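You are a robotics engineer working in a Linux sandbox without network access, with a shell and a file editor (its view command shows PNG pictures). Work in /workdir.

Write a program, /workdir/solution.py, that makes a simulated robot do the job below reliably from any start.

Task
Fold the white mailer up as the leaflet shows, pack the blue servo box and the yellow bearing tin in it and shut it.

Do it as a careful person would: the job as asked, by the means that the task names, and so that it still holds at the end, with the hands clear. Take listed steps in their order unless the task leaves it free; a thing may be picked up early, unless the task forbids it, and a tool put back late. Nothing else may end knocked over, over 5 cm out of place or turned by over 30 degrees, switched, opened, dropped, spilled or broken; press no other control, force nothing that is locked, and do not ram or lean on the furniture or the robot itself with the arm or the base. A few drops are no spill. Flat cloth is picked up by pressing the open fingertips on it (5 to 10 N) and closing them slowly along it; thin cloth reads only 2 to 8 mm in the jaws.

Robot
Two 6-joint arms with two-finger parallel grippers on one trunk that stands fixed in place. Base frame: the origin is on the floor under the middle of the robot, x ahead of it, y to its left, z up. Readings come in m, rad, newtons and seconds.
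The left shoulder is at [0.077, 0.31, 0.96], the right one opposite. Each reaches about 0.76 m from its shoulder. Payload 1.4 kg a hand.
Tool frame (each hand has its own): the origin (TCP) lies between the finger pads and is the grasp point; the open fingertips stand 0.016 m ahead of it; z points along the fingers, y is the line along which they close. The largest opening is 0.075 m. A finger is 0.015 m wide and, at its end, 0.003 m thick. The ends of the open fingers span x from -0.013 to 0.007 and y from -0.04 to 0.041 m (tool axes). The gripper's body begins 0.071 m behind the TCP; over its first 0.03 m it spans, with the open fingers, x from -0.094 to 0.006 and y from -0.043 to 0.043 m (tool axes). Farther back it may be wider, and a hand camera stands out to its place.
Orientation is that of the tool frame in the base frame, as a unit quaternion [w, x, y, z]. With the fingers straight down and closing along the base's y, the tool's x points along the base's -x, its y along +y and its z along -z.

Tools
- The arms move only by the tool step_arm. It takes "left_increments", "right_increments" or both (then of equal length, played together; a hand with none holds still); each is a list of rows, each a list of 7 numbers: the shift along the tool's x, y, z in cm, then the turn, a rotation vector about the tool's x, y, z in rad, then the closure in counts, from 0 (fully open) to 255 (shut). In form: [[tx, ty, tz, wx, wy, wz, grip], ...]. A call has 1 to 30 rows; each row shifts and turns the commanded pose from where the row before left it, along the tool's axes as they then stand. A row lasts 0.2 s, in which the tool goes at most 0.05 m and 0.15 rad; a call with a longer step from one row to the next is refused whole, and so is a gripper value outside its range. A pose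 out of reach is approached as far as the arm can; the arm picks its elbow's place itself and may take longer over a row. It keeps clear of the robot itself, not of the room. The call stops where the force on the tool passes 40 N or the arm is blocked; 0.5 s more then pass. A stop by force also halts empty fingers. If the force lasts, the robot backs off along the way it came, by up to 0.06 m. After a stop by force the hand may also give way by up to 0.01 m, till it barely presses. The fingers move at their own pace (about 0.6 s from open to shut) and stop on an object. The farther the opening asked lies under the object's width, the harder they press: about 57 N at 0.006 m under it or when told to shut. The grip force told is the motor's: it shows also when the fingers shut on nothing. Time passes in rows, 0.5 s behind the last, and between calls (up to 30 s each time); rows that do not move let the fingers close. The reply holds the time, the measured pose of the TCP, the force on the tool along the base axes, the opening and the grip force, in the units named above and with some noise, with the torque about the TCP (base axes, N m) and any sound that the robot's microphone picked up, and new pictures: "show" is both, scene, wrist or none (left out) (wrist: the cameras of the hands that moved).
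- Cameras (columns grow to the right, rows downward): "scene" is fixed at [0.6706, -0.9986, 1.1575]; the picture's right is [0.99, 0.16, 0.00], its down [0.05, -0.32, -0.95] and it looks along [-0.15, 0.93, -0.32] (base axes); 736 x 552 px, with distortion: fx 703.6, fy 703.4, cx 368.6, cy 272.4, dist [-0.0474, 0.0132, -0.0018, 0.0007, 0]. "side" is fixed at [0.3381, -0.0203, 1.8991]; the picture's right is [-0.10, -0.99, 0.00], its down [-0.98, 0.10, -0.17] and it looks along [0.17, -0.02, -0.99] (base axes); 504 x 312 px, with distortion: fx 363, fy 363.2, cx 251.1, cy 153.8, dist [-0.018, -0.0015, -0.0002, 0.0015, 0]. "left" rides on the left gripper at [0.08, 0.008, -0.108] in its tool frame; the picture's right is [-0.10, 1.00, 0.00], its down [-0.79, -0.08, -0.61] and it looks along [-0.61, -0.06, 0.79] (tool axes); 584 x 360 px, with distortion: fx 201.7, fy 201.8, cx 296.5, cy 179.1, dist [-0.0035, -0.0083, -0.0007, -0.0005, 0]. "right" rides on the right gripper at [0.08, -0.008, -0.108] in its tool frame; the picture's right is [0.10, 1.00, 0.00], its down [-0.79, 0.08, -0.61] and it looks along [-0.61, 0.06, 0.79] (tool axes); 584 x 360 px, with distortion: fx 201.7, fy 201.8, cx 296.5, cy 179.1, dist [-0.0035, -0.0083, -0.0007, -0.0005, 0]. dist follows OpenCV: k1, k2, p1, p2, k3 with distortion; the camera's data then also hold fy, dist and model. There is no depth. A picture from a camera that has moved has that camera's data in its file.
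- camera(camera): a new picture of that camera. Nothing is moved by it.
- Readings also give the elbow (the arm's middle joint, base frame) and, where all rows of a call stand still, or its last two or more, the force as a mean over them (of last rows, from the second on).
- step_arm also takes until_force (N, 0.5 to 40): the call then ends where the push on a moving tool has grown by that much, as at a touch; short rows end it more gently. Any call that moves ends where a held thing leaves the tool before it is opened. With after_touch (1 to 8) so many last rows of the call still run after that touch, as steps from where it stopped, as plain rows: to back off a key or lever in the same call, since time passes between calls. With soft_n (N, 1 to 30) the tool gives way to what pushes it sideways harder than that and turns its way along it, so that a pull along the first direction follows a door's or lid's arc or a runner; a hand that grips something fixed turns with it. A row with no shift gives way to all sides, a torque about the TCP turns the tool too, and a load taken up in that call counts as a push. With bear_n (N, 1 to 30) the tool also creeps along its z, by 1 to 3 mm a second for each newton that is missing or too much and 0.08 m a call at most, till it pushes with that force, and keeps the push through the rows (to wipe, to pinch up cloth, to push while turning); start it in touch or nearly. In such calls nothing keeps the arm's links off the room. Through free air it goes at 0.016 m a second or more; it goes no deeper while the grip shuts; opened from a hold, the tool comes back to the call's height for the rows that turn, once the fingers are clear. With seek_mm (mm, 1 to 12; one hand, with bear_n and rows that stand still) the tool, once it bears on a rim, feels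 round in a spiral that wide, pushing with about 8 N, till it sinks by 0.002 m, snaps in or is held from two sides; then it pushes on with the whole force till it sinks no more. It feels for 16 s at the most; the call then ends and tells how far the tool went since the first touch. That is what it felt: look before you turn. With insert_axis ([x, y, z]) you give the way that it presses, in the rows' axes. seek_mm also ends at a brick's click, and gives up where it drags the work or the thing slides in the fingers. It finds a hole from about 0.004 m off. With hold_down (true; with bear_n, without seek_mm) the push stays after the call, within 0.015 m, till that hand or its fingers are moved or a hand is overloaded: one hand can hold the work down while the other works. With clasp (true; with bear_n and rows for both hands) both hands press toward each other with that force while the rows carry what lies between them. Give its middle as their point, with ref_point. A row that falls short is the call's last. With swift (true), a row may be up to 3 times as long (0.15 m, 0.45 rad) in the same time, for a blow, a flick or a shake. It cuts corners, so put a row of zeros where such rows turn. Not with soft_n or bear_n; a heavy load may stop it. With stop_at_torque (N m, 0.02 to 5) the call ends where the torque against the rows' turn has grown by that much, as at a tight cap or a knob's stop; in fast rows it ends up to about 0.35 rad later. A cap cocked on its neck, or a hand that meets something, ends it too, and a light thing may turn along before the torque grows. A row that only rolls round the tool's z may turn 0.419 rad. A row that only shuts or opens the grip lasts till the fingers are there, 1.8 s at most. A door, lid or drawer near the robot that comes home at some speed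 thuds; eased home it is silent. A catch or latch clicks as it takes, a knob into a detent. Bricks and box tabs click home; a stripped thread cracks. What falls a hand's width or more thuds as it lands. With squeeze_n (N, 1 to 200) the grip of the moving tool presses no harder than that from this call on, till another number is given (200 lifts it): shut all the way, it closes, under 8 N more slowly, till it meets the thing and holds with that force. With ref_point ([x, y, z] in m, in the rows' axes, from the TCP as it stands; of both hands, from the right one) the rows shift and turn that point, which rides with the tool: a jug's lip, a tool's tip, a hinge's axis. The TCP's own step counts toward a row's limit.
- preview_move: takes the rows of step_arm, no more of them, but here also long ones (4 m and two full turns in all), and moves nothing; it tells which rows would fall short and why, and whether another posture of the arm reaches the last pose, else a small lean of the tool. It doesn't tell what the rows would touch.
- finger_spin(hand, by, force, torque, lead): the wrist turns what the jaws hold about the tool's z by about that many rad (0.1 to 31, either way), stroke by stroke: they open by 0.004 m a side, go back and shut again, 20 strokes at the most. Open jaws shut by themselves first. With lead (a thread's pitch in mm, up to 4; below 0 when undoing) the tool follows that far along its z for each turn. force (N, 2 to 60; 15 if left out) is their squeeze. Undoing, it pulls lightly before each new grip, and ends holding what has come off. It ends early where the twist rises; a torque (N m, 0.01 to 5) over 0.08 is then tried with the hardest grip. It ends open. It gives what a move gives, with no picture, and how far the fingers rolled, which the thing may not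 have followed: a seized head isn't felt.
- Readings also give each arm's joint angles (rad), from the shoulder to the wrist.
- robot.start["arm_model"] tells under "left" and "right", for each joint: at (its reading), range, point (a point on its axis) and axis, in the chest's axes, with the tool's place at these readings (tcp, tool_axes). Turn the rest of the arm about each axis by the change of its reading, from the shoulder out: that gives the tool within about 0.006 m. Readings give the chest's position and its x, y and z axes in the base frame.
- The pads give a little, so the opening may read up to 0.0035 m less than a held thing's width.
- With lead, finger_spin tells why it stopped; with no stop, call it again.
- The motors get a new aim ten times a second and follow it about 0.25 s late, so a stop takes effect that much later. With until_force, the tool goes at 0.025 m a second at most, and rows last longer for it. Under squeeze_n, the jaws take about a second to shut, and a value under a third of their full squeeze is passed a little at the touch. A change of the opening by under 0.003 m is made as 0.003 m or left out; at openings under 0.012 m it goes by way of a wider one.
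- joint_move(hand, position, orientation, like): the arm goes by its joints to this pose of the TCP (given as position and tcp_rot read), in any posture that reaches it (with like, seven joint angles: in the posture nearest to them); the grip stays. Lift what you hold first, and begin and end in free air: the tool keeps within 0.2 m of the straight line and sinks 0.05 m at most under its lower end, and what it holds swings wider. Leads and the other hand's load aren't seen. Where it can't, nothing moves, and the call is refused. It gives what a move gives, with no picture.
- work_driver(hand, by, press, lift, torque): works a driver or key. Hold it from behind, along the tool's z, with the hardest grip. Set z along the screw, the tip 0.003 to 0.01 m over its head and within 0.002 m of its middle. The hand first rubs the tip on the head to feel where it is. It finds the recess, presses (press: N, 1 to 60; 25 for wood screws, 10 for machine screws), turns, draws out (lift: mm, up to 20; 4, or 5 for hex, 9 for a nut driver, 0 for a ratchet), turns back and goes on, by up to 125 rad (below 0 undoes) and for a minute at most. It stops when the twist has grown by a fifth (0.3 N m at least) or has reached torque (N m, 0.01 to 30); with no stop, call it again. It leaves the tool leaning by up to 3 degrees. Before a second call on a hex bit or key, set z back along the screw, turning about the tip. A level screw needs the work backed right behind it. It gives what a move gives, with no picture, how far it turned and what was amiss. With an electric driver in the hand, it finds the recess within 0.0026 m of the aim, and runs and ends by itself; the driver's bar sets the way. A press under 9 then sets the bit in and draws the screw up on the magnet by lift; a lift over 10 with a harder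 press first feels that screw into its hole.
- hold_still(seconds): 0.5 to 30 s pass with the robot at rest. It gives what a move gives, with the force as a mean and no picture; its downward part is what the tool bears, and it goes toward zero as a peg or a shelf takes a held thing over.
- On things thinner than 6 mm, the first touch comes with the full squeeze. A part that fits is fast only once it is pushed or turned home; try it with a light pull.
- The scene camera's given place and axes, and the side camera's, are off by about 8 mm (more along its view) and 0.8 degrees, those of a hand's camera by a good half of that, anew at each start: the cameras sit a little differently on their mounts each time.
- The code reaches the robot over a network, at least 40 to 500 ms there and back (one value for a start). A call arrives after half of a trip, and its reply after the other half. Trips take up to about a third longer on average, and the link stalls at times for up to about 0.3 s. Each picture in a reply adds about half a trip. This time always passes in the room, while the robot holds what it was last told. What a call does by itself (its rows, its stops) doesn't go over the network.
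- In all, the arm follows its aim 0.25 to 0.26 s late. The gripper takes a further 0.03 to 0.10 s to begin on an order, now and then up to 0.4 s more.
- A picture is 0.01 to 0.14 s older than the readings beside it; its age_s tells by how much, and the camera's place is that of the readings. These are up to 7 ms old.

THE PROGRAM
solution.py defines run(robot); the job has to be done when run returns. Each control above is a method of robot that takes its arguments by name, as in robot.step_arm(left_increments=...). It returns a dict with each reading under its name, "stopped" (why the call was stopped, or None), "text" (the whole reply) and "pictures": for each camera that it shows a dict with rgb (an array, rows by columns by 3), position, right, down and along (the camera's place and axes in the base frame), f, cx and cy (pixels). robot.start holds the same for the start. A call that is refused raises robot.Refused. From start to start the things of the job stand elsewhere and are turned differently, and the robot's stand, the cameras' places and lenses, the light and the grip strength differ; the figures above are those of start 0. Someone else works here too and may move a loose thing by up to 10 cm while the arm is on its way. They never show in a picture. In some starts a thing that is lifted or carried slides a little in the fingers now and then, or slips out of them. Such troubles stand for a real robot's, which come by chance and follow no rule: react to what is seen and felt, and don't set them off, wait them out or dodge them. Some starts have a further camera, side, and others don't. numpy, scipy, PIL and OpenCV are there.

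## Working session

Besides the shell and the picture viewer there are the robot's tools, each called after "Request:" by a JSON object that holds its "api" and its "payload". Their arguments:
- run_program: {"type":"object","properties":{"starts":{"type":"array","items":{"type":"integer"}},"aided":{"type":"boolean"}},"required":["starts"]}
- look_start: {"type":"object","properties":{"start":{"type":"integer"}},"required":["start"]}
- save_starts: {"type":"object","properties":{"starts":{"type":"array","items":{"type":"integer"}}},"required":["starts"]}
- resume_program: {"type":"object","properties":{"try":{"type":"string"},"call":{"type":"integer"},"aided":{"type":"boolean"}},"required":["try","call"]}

Start 0 reads:
time_s: 0.0
left_position: [0.2728, 0.4532, 1.0092]
left_tcp_rot: [-0.002, -0.002, 1.0, 0.006]
left_contact_force: [0.1, 0.0, 0.7]
left_torque: [0.02, 0.02, -0.02]
left_gripper_width: 0.075
left_gripper_force: 0.1
left_joint angles: [-0.531, 0.103, 0.0, 1.602, 1.433, 1.583, -0.527]
left_elbow: [0.1009, 0.3239, 1.223]
right_position: [0.3128, -0.5375, 0.9556]
right_tcp_rot: [0.001, 0.001, 1.0, -0.008]
right_contact_force: [0.2, -0.2, -1.1]
right_torque: [0.0, -0.01, -0.02]
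right_gripper_width: 0.075
right_gripper_force: 0.1
right_joint angles: [-0.67, 0.412, 0.0, 1.424, 1.295, 1.583, -0.668]
right_elbow: [0.1581, -0.3782, 1.202]
chest position: [0.0, -0.0, 0.9599]
chest axes: [[1.0, 0.0, 0.0], [0.0, 1.0, 0.0], [0.0, 0.0, 1.0]]
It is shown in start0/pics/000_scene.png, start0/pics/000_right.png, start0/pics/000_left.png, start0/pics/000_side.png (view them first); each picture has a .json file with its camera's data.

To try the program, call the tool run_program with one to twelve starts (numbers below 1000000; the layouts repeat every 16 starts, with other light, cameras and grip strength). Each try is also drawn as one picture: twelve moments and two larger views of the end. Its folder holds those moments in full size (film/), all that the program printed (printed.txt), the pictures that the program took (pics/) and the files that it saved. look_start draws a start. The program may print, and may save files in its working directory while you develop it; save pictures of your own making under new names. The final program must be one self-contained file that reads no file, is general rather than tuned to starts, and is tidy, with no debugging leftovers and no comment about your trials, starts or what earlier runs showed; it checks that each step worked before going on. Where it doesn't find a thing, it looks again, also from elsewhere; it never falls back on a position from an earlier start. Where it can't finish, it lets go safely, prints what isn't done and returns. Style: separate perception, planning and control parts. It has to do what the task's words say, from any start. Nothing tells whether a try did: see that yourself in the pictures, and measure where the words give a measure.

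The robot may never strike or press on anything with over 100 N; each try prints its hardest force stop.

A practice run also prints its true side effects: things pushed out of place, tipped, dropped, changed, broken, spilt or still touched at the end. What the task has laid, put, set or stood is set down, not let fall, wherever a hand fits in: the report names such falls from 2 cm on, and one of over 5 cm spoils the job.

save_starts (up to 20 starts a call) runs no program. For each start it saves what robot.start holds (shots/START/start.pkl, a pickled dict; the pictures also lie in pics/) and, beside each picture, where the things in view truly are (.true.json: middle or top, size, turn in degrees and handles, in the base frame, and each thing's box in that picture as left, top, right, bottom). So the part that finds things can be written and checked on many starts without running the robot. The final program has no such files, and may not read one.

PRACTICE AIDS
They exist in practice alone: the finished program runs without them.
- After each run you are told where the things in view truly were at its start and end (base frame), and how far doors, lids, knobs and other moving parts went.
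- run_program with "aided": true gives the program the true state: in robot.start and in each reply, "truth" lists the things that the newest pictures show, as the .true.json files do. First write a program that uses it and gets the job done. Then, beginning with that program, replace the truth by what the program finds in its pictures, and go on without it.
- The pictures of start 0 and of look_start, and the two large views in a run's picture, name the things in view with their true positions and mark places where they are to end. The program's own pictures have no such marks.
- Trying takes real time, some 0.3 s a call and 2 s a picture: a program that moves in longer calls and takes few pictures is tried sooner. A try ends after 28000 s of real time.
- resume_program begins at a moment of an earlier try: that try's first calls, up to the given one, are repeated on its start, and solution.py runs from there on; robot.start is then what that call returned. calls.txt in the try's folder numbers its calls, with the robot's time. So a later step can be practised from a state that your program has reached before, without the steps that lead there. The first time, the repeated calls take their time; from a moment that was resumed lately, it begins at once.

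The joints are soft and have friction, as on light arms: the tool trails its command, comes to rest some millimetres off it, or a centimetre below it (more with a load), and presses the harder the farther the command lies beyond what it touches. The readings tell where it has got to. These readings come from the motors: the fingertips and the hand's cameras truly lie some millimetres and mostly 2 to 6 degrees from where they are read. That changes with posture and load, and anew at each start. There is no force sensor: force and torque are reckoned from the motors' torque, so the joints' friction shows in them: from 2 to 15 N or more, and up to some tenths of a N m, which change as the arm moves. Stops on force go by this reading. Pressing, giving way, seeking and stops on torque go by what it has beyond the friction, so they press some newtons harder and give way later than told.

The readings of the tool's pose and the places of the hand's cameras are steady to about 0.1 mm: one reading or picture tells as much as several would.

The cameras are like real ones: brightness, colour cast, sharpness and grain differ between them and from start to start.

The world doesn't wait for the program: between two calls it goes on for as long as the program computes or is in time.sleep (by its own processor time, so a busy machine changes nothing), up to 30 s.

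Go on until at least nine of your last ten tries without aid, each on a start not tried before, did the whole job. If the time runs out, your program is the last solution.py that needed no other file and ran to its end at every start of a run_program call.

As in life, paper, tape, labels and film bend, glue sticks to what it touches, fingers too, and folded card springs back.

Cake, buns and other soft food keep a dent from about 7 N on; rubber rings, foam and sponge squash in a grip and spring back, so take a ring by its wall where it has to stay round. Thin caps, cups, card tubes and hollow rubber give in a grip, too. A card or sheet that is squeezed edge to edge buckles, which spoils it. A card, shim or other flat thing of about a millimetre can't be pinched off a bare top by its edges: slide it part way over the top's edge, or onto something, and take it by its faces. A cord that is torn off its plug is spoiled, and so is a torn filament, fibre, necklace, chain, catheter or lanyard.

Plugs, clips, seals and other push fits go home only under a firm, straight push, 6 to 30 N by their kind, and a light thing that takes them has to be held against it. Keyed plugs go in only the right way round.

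```bash
cd /workdir; ls -laR . | head -50; for f in start0/pics/*.json; do echo $f; cat $f; echo; done; nproc; free -g; python3 -V; pip list 2>/dev/null
```

```text
.:
total 16
drwxr-xr-x  4 agent agent 4096 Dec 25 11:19 .
drwxr-xr-x 22 root  root  4096 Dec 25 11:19 ..
drwxr-xr-x  2 agent agent 4096 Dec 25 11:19 pics
drwxr-xr-x  3 agent agent 4096 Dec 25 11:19 start0

./pics:
total 8
drwxr-xr-x 2 agent agent 4096 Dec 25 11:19 .
drwxr-xr-x 4 agent agent 4096 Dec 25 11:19 ..

./start0:
total 12
drwxr-xr-x 3 agent agent 4096 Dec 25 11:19 .
drwxr-xr-x 4 agent agent 4096 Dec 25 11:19 ..
drwxr-xr-x 2 agent agent 4096 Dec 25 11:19 pics

./start0/pics:
total 1244
drwxr-xr-x 2 agent agent   4096 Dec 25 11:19 .
drwxr-xr-x 3 agent agent   4096 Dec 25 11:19 ..
-rw-r--r-- 1 agent agent    280 Jan  1  1970 000_left.json
-rw-r--r-- 1 agent agent 265793 Jan  1  1970 000_left.png
-rw-r--r-- 1 agent agent    280 Jan  1  1970 000_right.json
-rw-r--r-- 1 agent agent 260570 Jan  1  1970 000_right.png
-rw-r--r-- 1 agent agent    276 Jan  1  1970 000_scene.json
-rw-r--r-- 1 agent agent 489999 Jan  1  1970 000_scene.png
-rw-r--r-- 1 agent agent    278 Jan  1  1970 000_side.json
-rw-r--r-- 1 agent agent 225699 Jan  1  1970 000_side.png
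start0/pics/000_left.json
{"position": [0.1934, 0.4591, 1.1182], "right": [0.0945, 0.9954, 0.0128], "down": [0.7888, -0.0828, 0.6089], "along": [0.6072, -0.0475, -0.7931], "f": 201.7, "cx": 296.5, "cy": 179.1, "fy": 201.8, "dist": [-0.0035, -0.0083, -0.0007, -0.0005, 0], "model": "radial", "age_s": 0.085}
start0/pics/000_right.json
{"position": [0.2333, -0.5434, 1.0638], "right": [-0.0945, 0.9954, -0.015], "down": [0.7863, 0.0838, 0.6123], "along": [0.6107, 0.0461, -0.7905], "f": 201.7, "cx": 296.5, "cy": 179.1, "fy": 201.8, "dist": [-0.0035, -0.0083, -0.0007, -0.0005, 0], "model": "radial", "age_s": 0.081}
start0/pics/000_scene.json
{"position": [0.6706, -0.9986, 1.1575], "right": [0.9867, 0.1627, 0.0], "down": [0.0522, -0.3168, -0.9471], "along": [-0.1541, 0.9344, -0.321], "f": 703.6, "cx": 368.6, "cy": 272.4, "fy": 703.4, "dist": [-0.0474, 0.0132, -0.0018, 0.0007, 0], "model": "radial", "age_s": 0.085}
start0/pics/000_side.json
{"position": [0.3381, -0.0203, 1.8991], "right": [-0.105, -0.9945, 0.0], "down": [-0.9801, 0.1035, -0.1695], "along": [0.1686, -0.0178, -0.9855], "f": 363.0, "cx": 251.1, "cy": 153.8, "fy": 363.2, "dist": [-0.018, -0.0015, -0.0002, 0.0015, 0], "model": "radial", "age_s": 0.112}
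2
               total        used        free      shared  buff/cache   available
Mem:               3           0           3           0           0           3
Swap:              0           0           0
Python 3.13.15
```

View /workdir/start0/pics/000_scene.png

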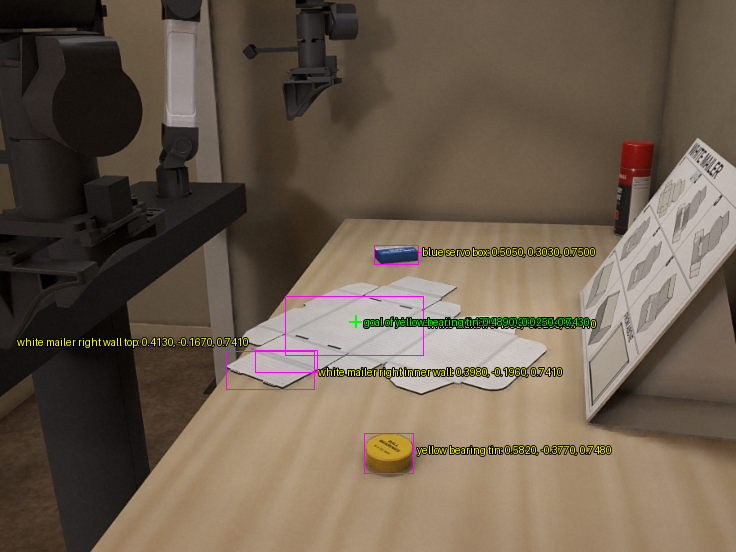

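View /workdir/start0/pics/000_right.png

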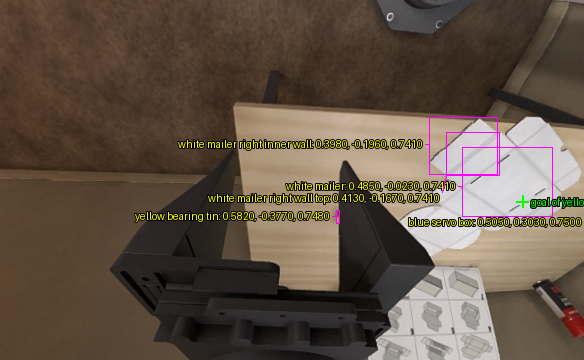

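View /workdir/start0/pics/000_left.png

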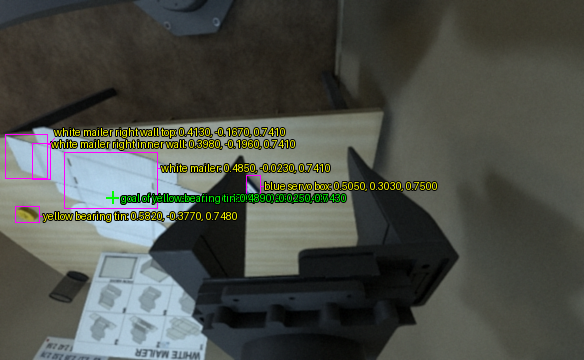

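View /workdir/start0/pics/000_side.png

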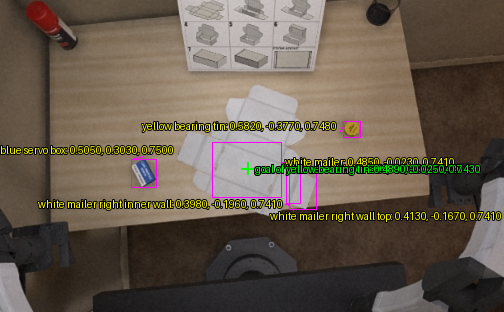

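Request:
{"api": "save_starts", "payload": {"starts": [0,1,2,3,4,5,6,7,8,9,10,11,12,13,14,15]}}

```text
shots/0: start.pkl, pics/000_scene.true.json, pics/000_right.true.json, pics/000_left.true.json, pics/000_side.true.json
shots/1: start.pkl, pics/000_scene.true.json, pics/000_right.true.json, pics/000_left.true.json, pics/000_side.true.json
shots/2: start.pkl, pics/000_scene.true.json, pics/000_right.true.json, pics/000_left.true.json, pics/000_side.true.json
shots/3: start.pkl, pics/000_scene.true.json, pics/000_right.true.json, pics/000_left.true.json, pics/000_side.true.json
shots/4: start.pkl, pics/000_scene.true.json, pics/000_right.true.json, pics/000_left.true.json, pics/000_side.true.json
shots/5: start.pkl, pics/000_scene.true.json, pics/000_right.true.json, pics/000_left.true.json, pics/000_side.true.json
shots/6: start.pkl, pics/000_scene.true.json, pics/000_right.true.json, pics/000_left.true.json, pics/000_side.true.json
shots/7: start.pkl, pics/000_scene.true.json, pics/000_right.true.json, pics/000_left.true.json, pics/000_side.true.json
shots/8: start.pkl, pics/000_scene.true.json, pics/000_right.true.json, pics/000_left.true.json, pics/000_side.true.json
shots/9: start.pkl, pics/000_scene.true.json, pics/000_right.true.json, pics/000_left.true.json, pics/000_side.true.json
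shots/10: start.pkl, pics/000_scene.true.json, pics/000_right.true.json, pics/000_left.true.json, pics/000_side.true.json
shots/11: start.pkl, pics/000_scene.true.json, pics/000_right.true.json, pics/000_left.true.json, pics/000_side.true.json
shots/12: start.pkl, pics/000_scene.true.json, pics/000_right.true.json, pics/000_left.true.json, pics/000_side.true.json
shots/13: start.pkl, pics/000_scene.true.json, pics/000_right.true.json, pics/000_left.true.json, pics/000_side.true.json
shots/14: start.pkl, pics/000_scene.true.json, pics/000_right.true.json, pics/000_left.true.json, pics/000_side.true.json
shots/15: start.pkl, pics/000_scene.true.json, pics/000_right.true.json, pics/000_left.true.json, pics/000_side.true.json
```

```bash
cd /workdir; ls shots/0 shots/0/pics; cat shots/0/pics/000_side.true.json; echo; python3 -c "
import pickle
d=pickle.load(open('shots/0/start.pkl','rb'))
for k,v in d.items():
    if k=='pictures':
        for c,p in v.items(): print(c,{a:(b if a!='rgb' else b.shape) for a,b in p.items()})
    else: print(k,':',v)
"; python3 -c "import cv2,scipy,numpy,PIL;print(cv2.__version__,scipy.__version__,numpy.__version__,PIL.__version__)"; python3 -c "import matplotlib"; python3 -c "import mujoco"; which gcc g++
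```

```text
shots/0:
pics
start.pkl

shots/0/pics:
000_left.json
000_left.png
000_left.true.json
000_right.json
000_right.png
000_right.true.json
000_scene.json
000_scene.png
000_scene.true.json
000_side.json
000_side.png
000_side.true.json
{"time_s": 0.0, "things": [{"name": "white mailer", "centre": [0.485, -0.023, 0.741], "size": [0.196, 0.113, 0.003], "yaw": -117.0, "tilt": 0, "foot_top_z": [0.74, 0.743], "box": [212, 142, 281, 197]}, {"name": "blue servo box", "centre": [0.505, 0.303, 0.75], "size": [0.075, 0.046, 0.02], "yaw": -156.0, "tilt": 0, "foot_top_z": [0.74, 0.76], "box": [131, 159, 156, 187]}, {"name": "white mailer inside", "top": [0.489, -0.025, 0.743], "size": [0.152, 0.086], "yaw": -117.0}, {"name": "yellow bearing tin", "centre": [0.582, -0.377, 0.748], "size": [0.049, 0.049, 0.016], "yaw": -38.0, "tilt": 0, "foot_top_z": [0.74, 0.756], "box": [343, 121, 360, 137]}, {"name": "white mailer right inner wall", "centre": [0.398, -0.196, 0.741], "handles": [[0.388, -0.215, 0.741]], "moves": "turns", "axis": [-0.89, 0.45, 0.0], "pivot": [0.411, -0.17, 0.741], "now": 0.0, "shut_open": [90.0, 0.0], "box": [289, 172, 316, 209]}, {"name": "white mailer right wall top", "centre": [0.413, -0.167, 0.741], "moves": "turns", "axis": [-0.89, 0.45, 0.0], "pivot": [0.414, -0.164, 0.741], "now": 0.0, "shut_open": [90.0, 0.0], "box": [286, 171, 300, 203]}]}
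stopped : None
text : time_s: 0.0
left_position: [0.2728, 0.4532, 1.0092]
left_tcp_rot: [-0.002, -0.002, 1.0, 0.006]
left_contact_force: [0.1, 0.0, 0.7]
left_torque: [0.02, 0.02, -0.02]
left_gripper_width: 0.075
left_gripper_force: 0.1
left_joint angles: [-0.531, 0.103, 0.0, 1.602, 1.433, 1.583, -0.527]
left_elbow: [0.1009, 0.3239, 1.223]
right_position: [0.3128, -0.5375, 0.9556]
right_tcp_rot: [0.001, 0.001, 1.0, -0.008]
right_contact_force: [0.2, -0.2, -1.1]
right_torque: [0.0, -0.01, -0.02]
right_gripper_width: 0.075
right_gripper_force: 0.1
right_joint angles: [-0.67, 0.412, 0.0, 1.424, 1.295, 1.583, -0.668]
right_elbow: [0.1581, -0.3782, 1.202]
chest position: [0.0, -0.0, 0.9599]
chest axes: [[1.0, 0.0, 0.0], [0.0, 1.0, 0.0], [0.0, 0.0, 1.0]]
time_s : 0.0
left_position : [0.2728, 0.4532, 1.0092]
left_tcp_rot : [-0.002, -0.002, 1.0, 0.006]
left_contact_force : [0.1, 0.0, 0.7]
left_torque : [0.02, 0.02, -0.02]
left_gripper_width : 0.075
left_gripper_force : 0.1
left_joint angles : [-0.531, 0.103, 0.0, 1.602, 1.433, 1.583, -0.527]
left_elbow : [0.1009, 0.3239, 1.223]
right_position : [0.3128, -0.5375, 0.9556]
right_tcp_rot : [0.001, 0.001, 1.0, -0.008]
right_contact_force : [0.2, -0.2, -1.1]
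right_torque : [0.0, -0.01, -0.02]
right_gripper_width : 0.075
right_gripper_force : 0.1
right_joint angles : [-0.67, 0.412, 0.0, 1.424, 1.295, 1.583, -0.668]
right_elbow : [0.1581, -0.3782, 1.202]
chest position : [0.0, -0.0, 0.9599]
chest axes : [[1.0, 0.0, 0.0], [0.0, 1.0, 0.0], [0.0, 0.0, 1.0]]
scene {'position': array([ 0.6706, -0.9986,  1.1575]), 'right': array([0.9867, 0.1627, 0.    ]), 'down': array([ 0.0522, -0.3168, -0.9471]), 'along': array([-0.1541,  0.9344, -0.321 ]), 'f': 703.6, 'cx': 368.6, 'cy': 272.4, 'fy': 703.4, 'dist': array([-0.0474,  0.0132, -0.0018,  0.0007,  0.    ]), 'model': 'radial', 'age_s': 0.085, 'rgb': (552, 736, 3)}
right {'position': array([ 0.2333, -0.5434,  1.0638]), 'right': array([-0.0945,  0.9954, -0.015 ]), 'down': array([0.7863, 0.0838, 0.6123]), 'along': array([ 0.6107,  0.0461, -0.7905]), 'f': 201.7, 'cx': 296.5, 'cy': 179.1, 'fy': 201.8, 'dist': array([-0.0035, -0.0083, -0.0007, -0.0005,  0.    ]), 'model': 'radial', 'age_s': 0.081, 'rgb': (360, 584, 3)}
left {'position': array([0.1934, 0.4591, 1.1182]), 'right': array([0.0945, 0.9954, 0.0128]), 'down': array([ 0.7888, -0.0828,  0.6089]), 'along': array([ 0.6072, -0.0475, -0.7931]), 'f': 201.7, 'cx': 296.5, 'cy': 179.1, 'fy': 201.8, 'dist': array([-0.0035, -0.0083, -0.0007, -0.0005,  0.    ]), 'model': 'radial', 'age_s': 0.085, 'rgb': (360, 584, 3)}
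side {'position': array([ 0.3381, -0.0203,  1.8991]), 'right': array([-0.105 , -0.9945,  0.    ]), 'down': array([-0.9801,  0.1035, -0.1695]), 'along': array([ 0.1686, -0.0178, -0.9855]), 'f': 363.0, 'cx': 251.1, 'cy': 153.8, 'fy': 363.2, 'dist': array([-0.018 , -0.0015, -0.0002,  0.0015,  0.    ]), 'model': 'radial', 'age_s': 0.112, 'rgb': (312, 504, 3)}
arm_model : {'left': {'at': [-0.53145, 0.10332, 0.0, 1.60169, 1.43292, 1.58301, -0.52779], 'range': [[-2.58309, 3.01942], [-1.53589, 2.05949], [0.0, 0.0], [0.03491, 3.05433], [-1.53589, 1.53589], [0.03491, 3.10669], [-2.05949, 2.05949]], 'point': [[0.06, 0.3, -0.0409], [0.0773, 0.3101, 0.0], [0.0773, 0.3101, 0.0], [0.1007, 0.3239, 0.2626], [0.317, 0.451, 0.2893], [0.3513, 0.4712, 0.2154], [0.3171, 0.4516, 0.18]], 'axis': [[0.0, 0.0, -1.0], [-0.5068, 0.8621, 0.0], [0.0, 0.0, 0.0], [-0.5068, 0.8621, 0.0], [-0.5068, 0.8621, 0.0], [0.8621, 0.5068, 0.0037], [0.003, -0.0124, 0.9999]], 'slides': [False, False, False, False, False, False, False], 'tcp': [0.2727, 0.4531, 0.0491], 'tool_axes': [[-1.0, -0.0037, 0.003], [-0.0037, 0.9999, 0.0124], [-0.003, 0.0124, -0.9999]]}, 'right': {'at': [-0.67003, 0.41103, 0.0, 1.42401, 1.29538, 1.58266, -0.66776], 'range': [[-2.58309, 3.01942], [-1.53589, 2.05949], [0.0, 0.0], [0.03491, 3.05433], [-1.53589, 1.53589], [0.03491, 3.10669], [-2.05949, 2.05949]], 'point': [[0.06, -0.3, -0.0409], [0.0757, -0.3124, 0.0], [0.0757, -0.3124, 0.0], [0.1584, -0.3779, 0.242], [0.356, -0.5345, 0.2359], [0.3876, -0.5596, 0.1624], [0.3567, -0.5356, 0.1266]], 'axis': [[0.0, 0.0, 1.0], [0.621, 0.7838, 0.0], [0.0, 0.0, 0.0], [0.621, 0.7838, 0.0], [0.621, 0.7838, 0.0], [-0.7838, 0.6209, -0.011], [0.0013, -0.0161, -0.9999]], 'slides': [False, False, False, False, False, False, False], 'tcp': [0.3129, -0.5376, -0.0044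], 'tool_axes': [[-1.0, 0.0023, -0.0014], [0.0024, 0.9999, -0.0161], [0.0013, -0.0161, -0.9999]]}}
4.12.0 1.16.1 2.3.5 12.3.0Traceback (most recent call last):
  File "<string>", line 1, in <module>
    import matplotlib
ModuleNotFoundError: No module named 'matplotlib'
which: no gcc in (/usr/local/sbin:/usr/local/bin:/usr/sbin:/usr/bin:/sbin:/bin)
which: no g++ in (/usr/local/sbin:/usr/local/bin:/usr/sbin:/usr/bin:/sbin:/bin)
```

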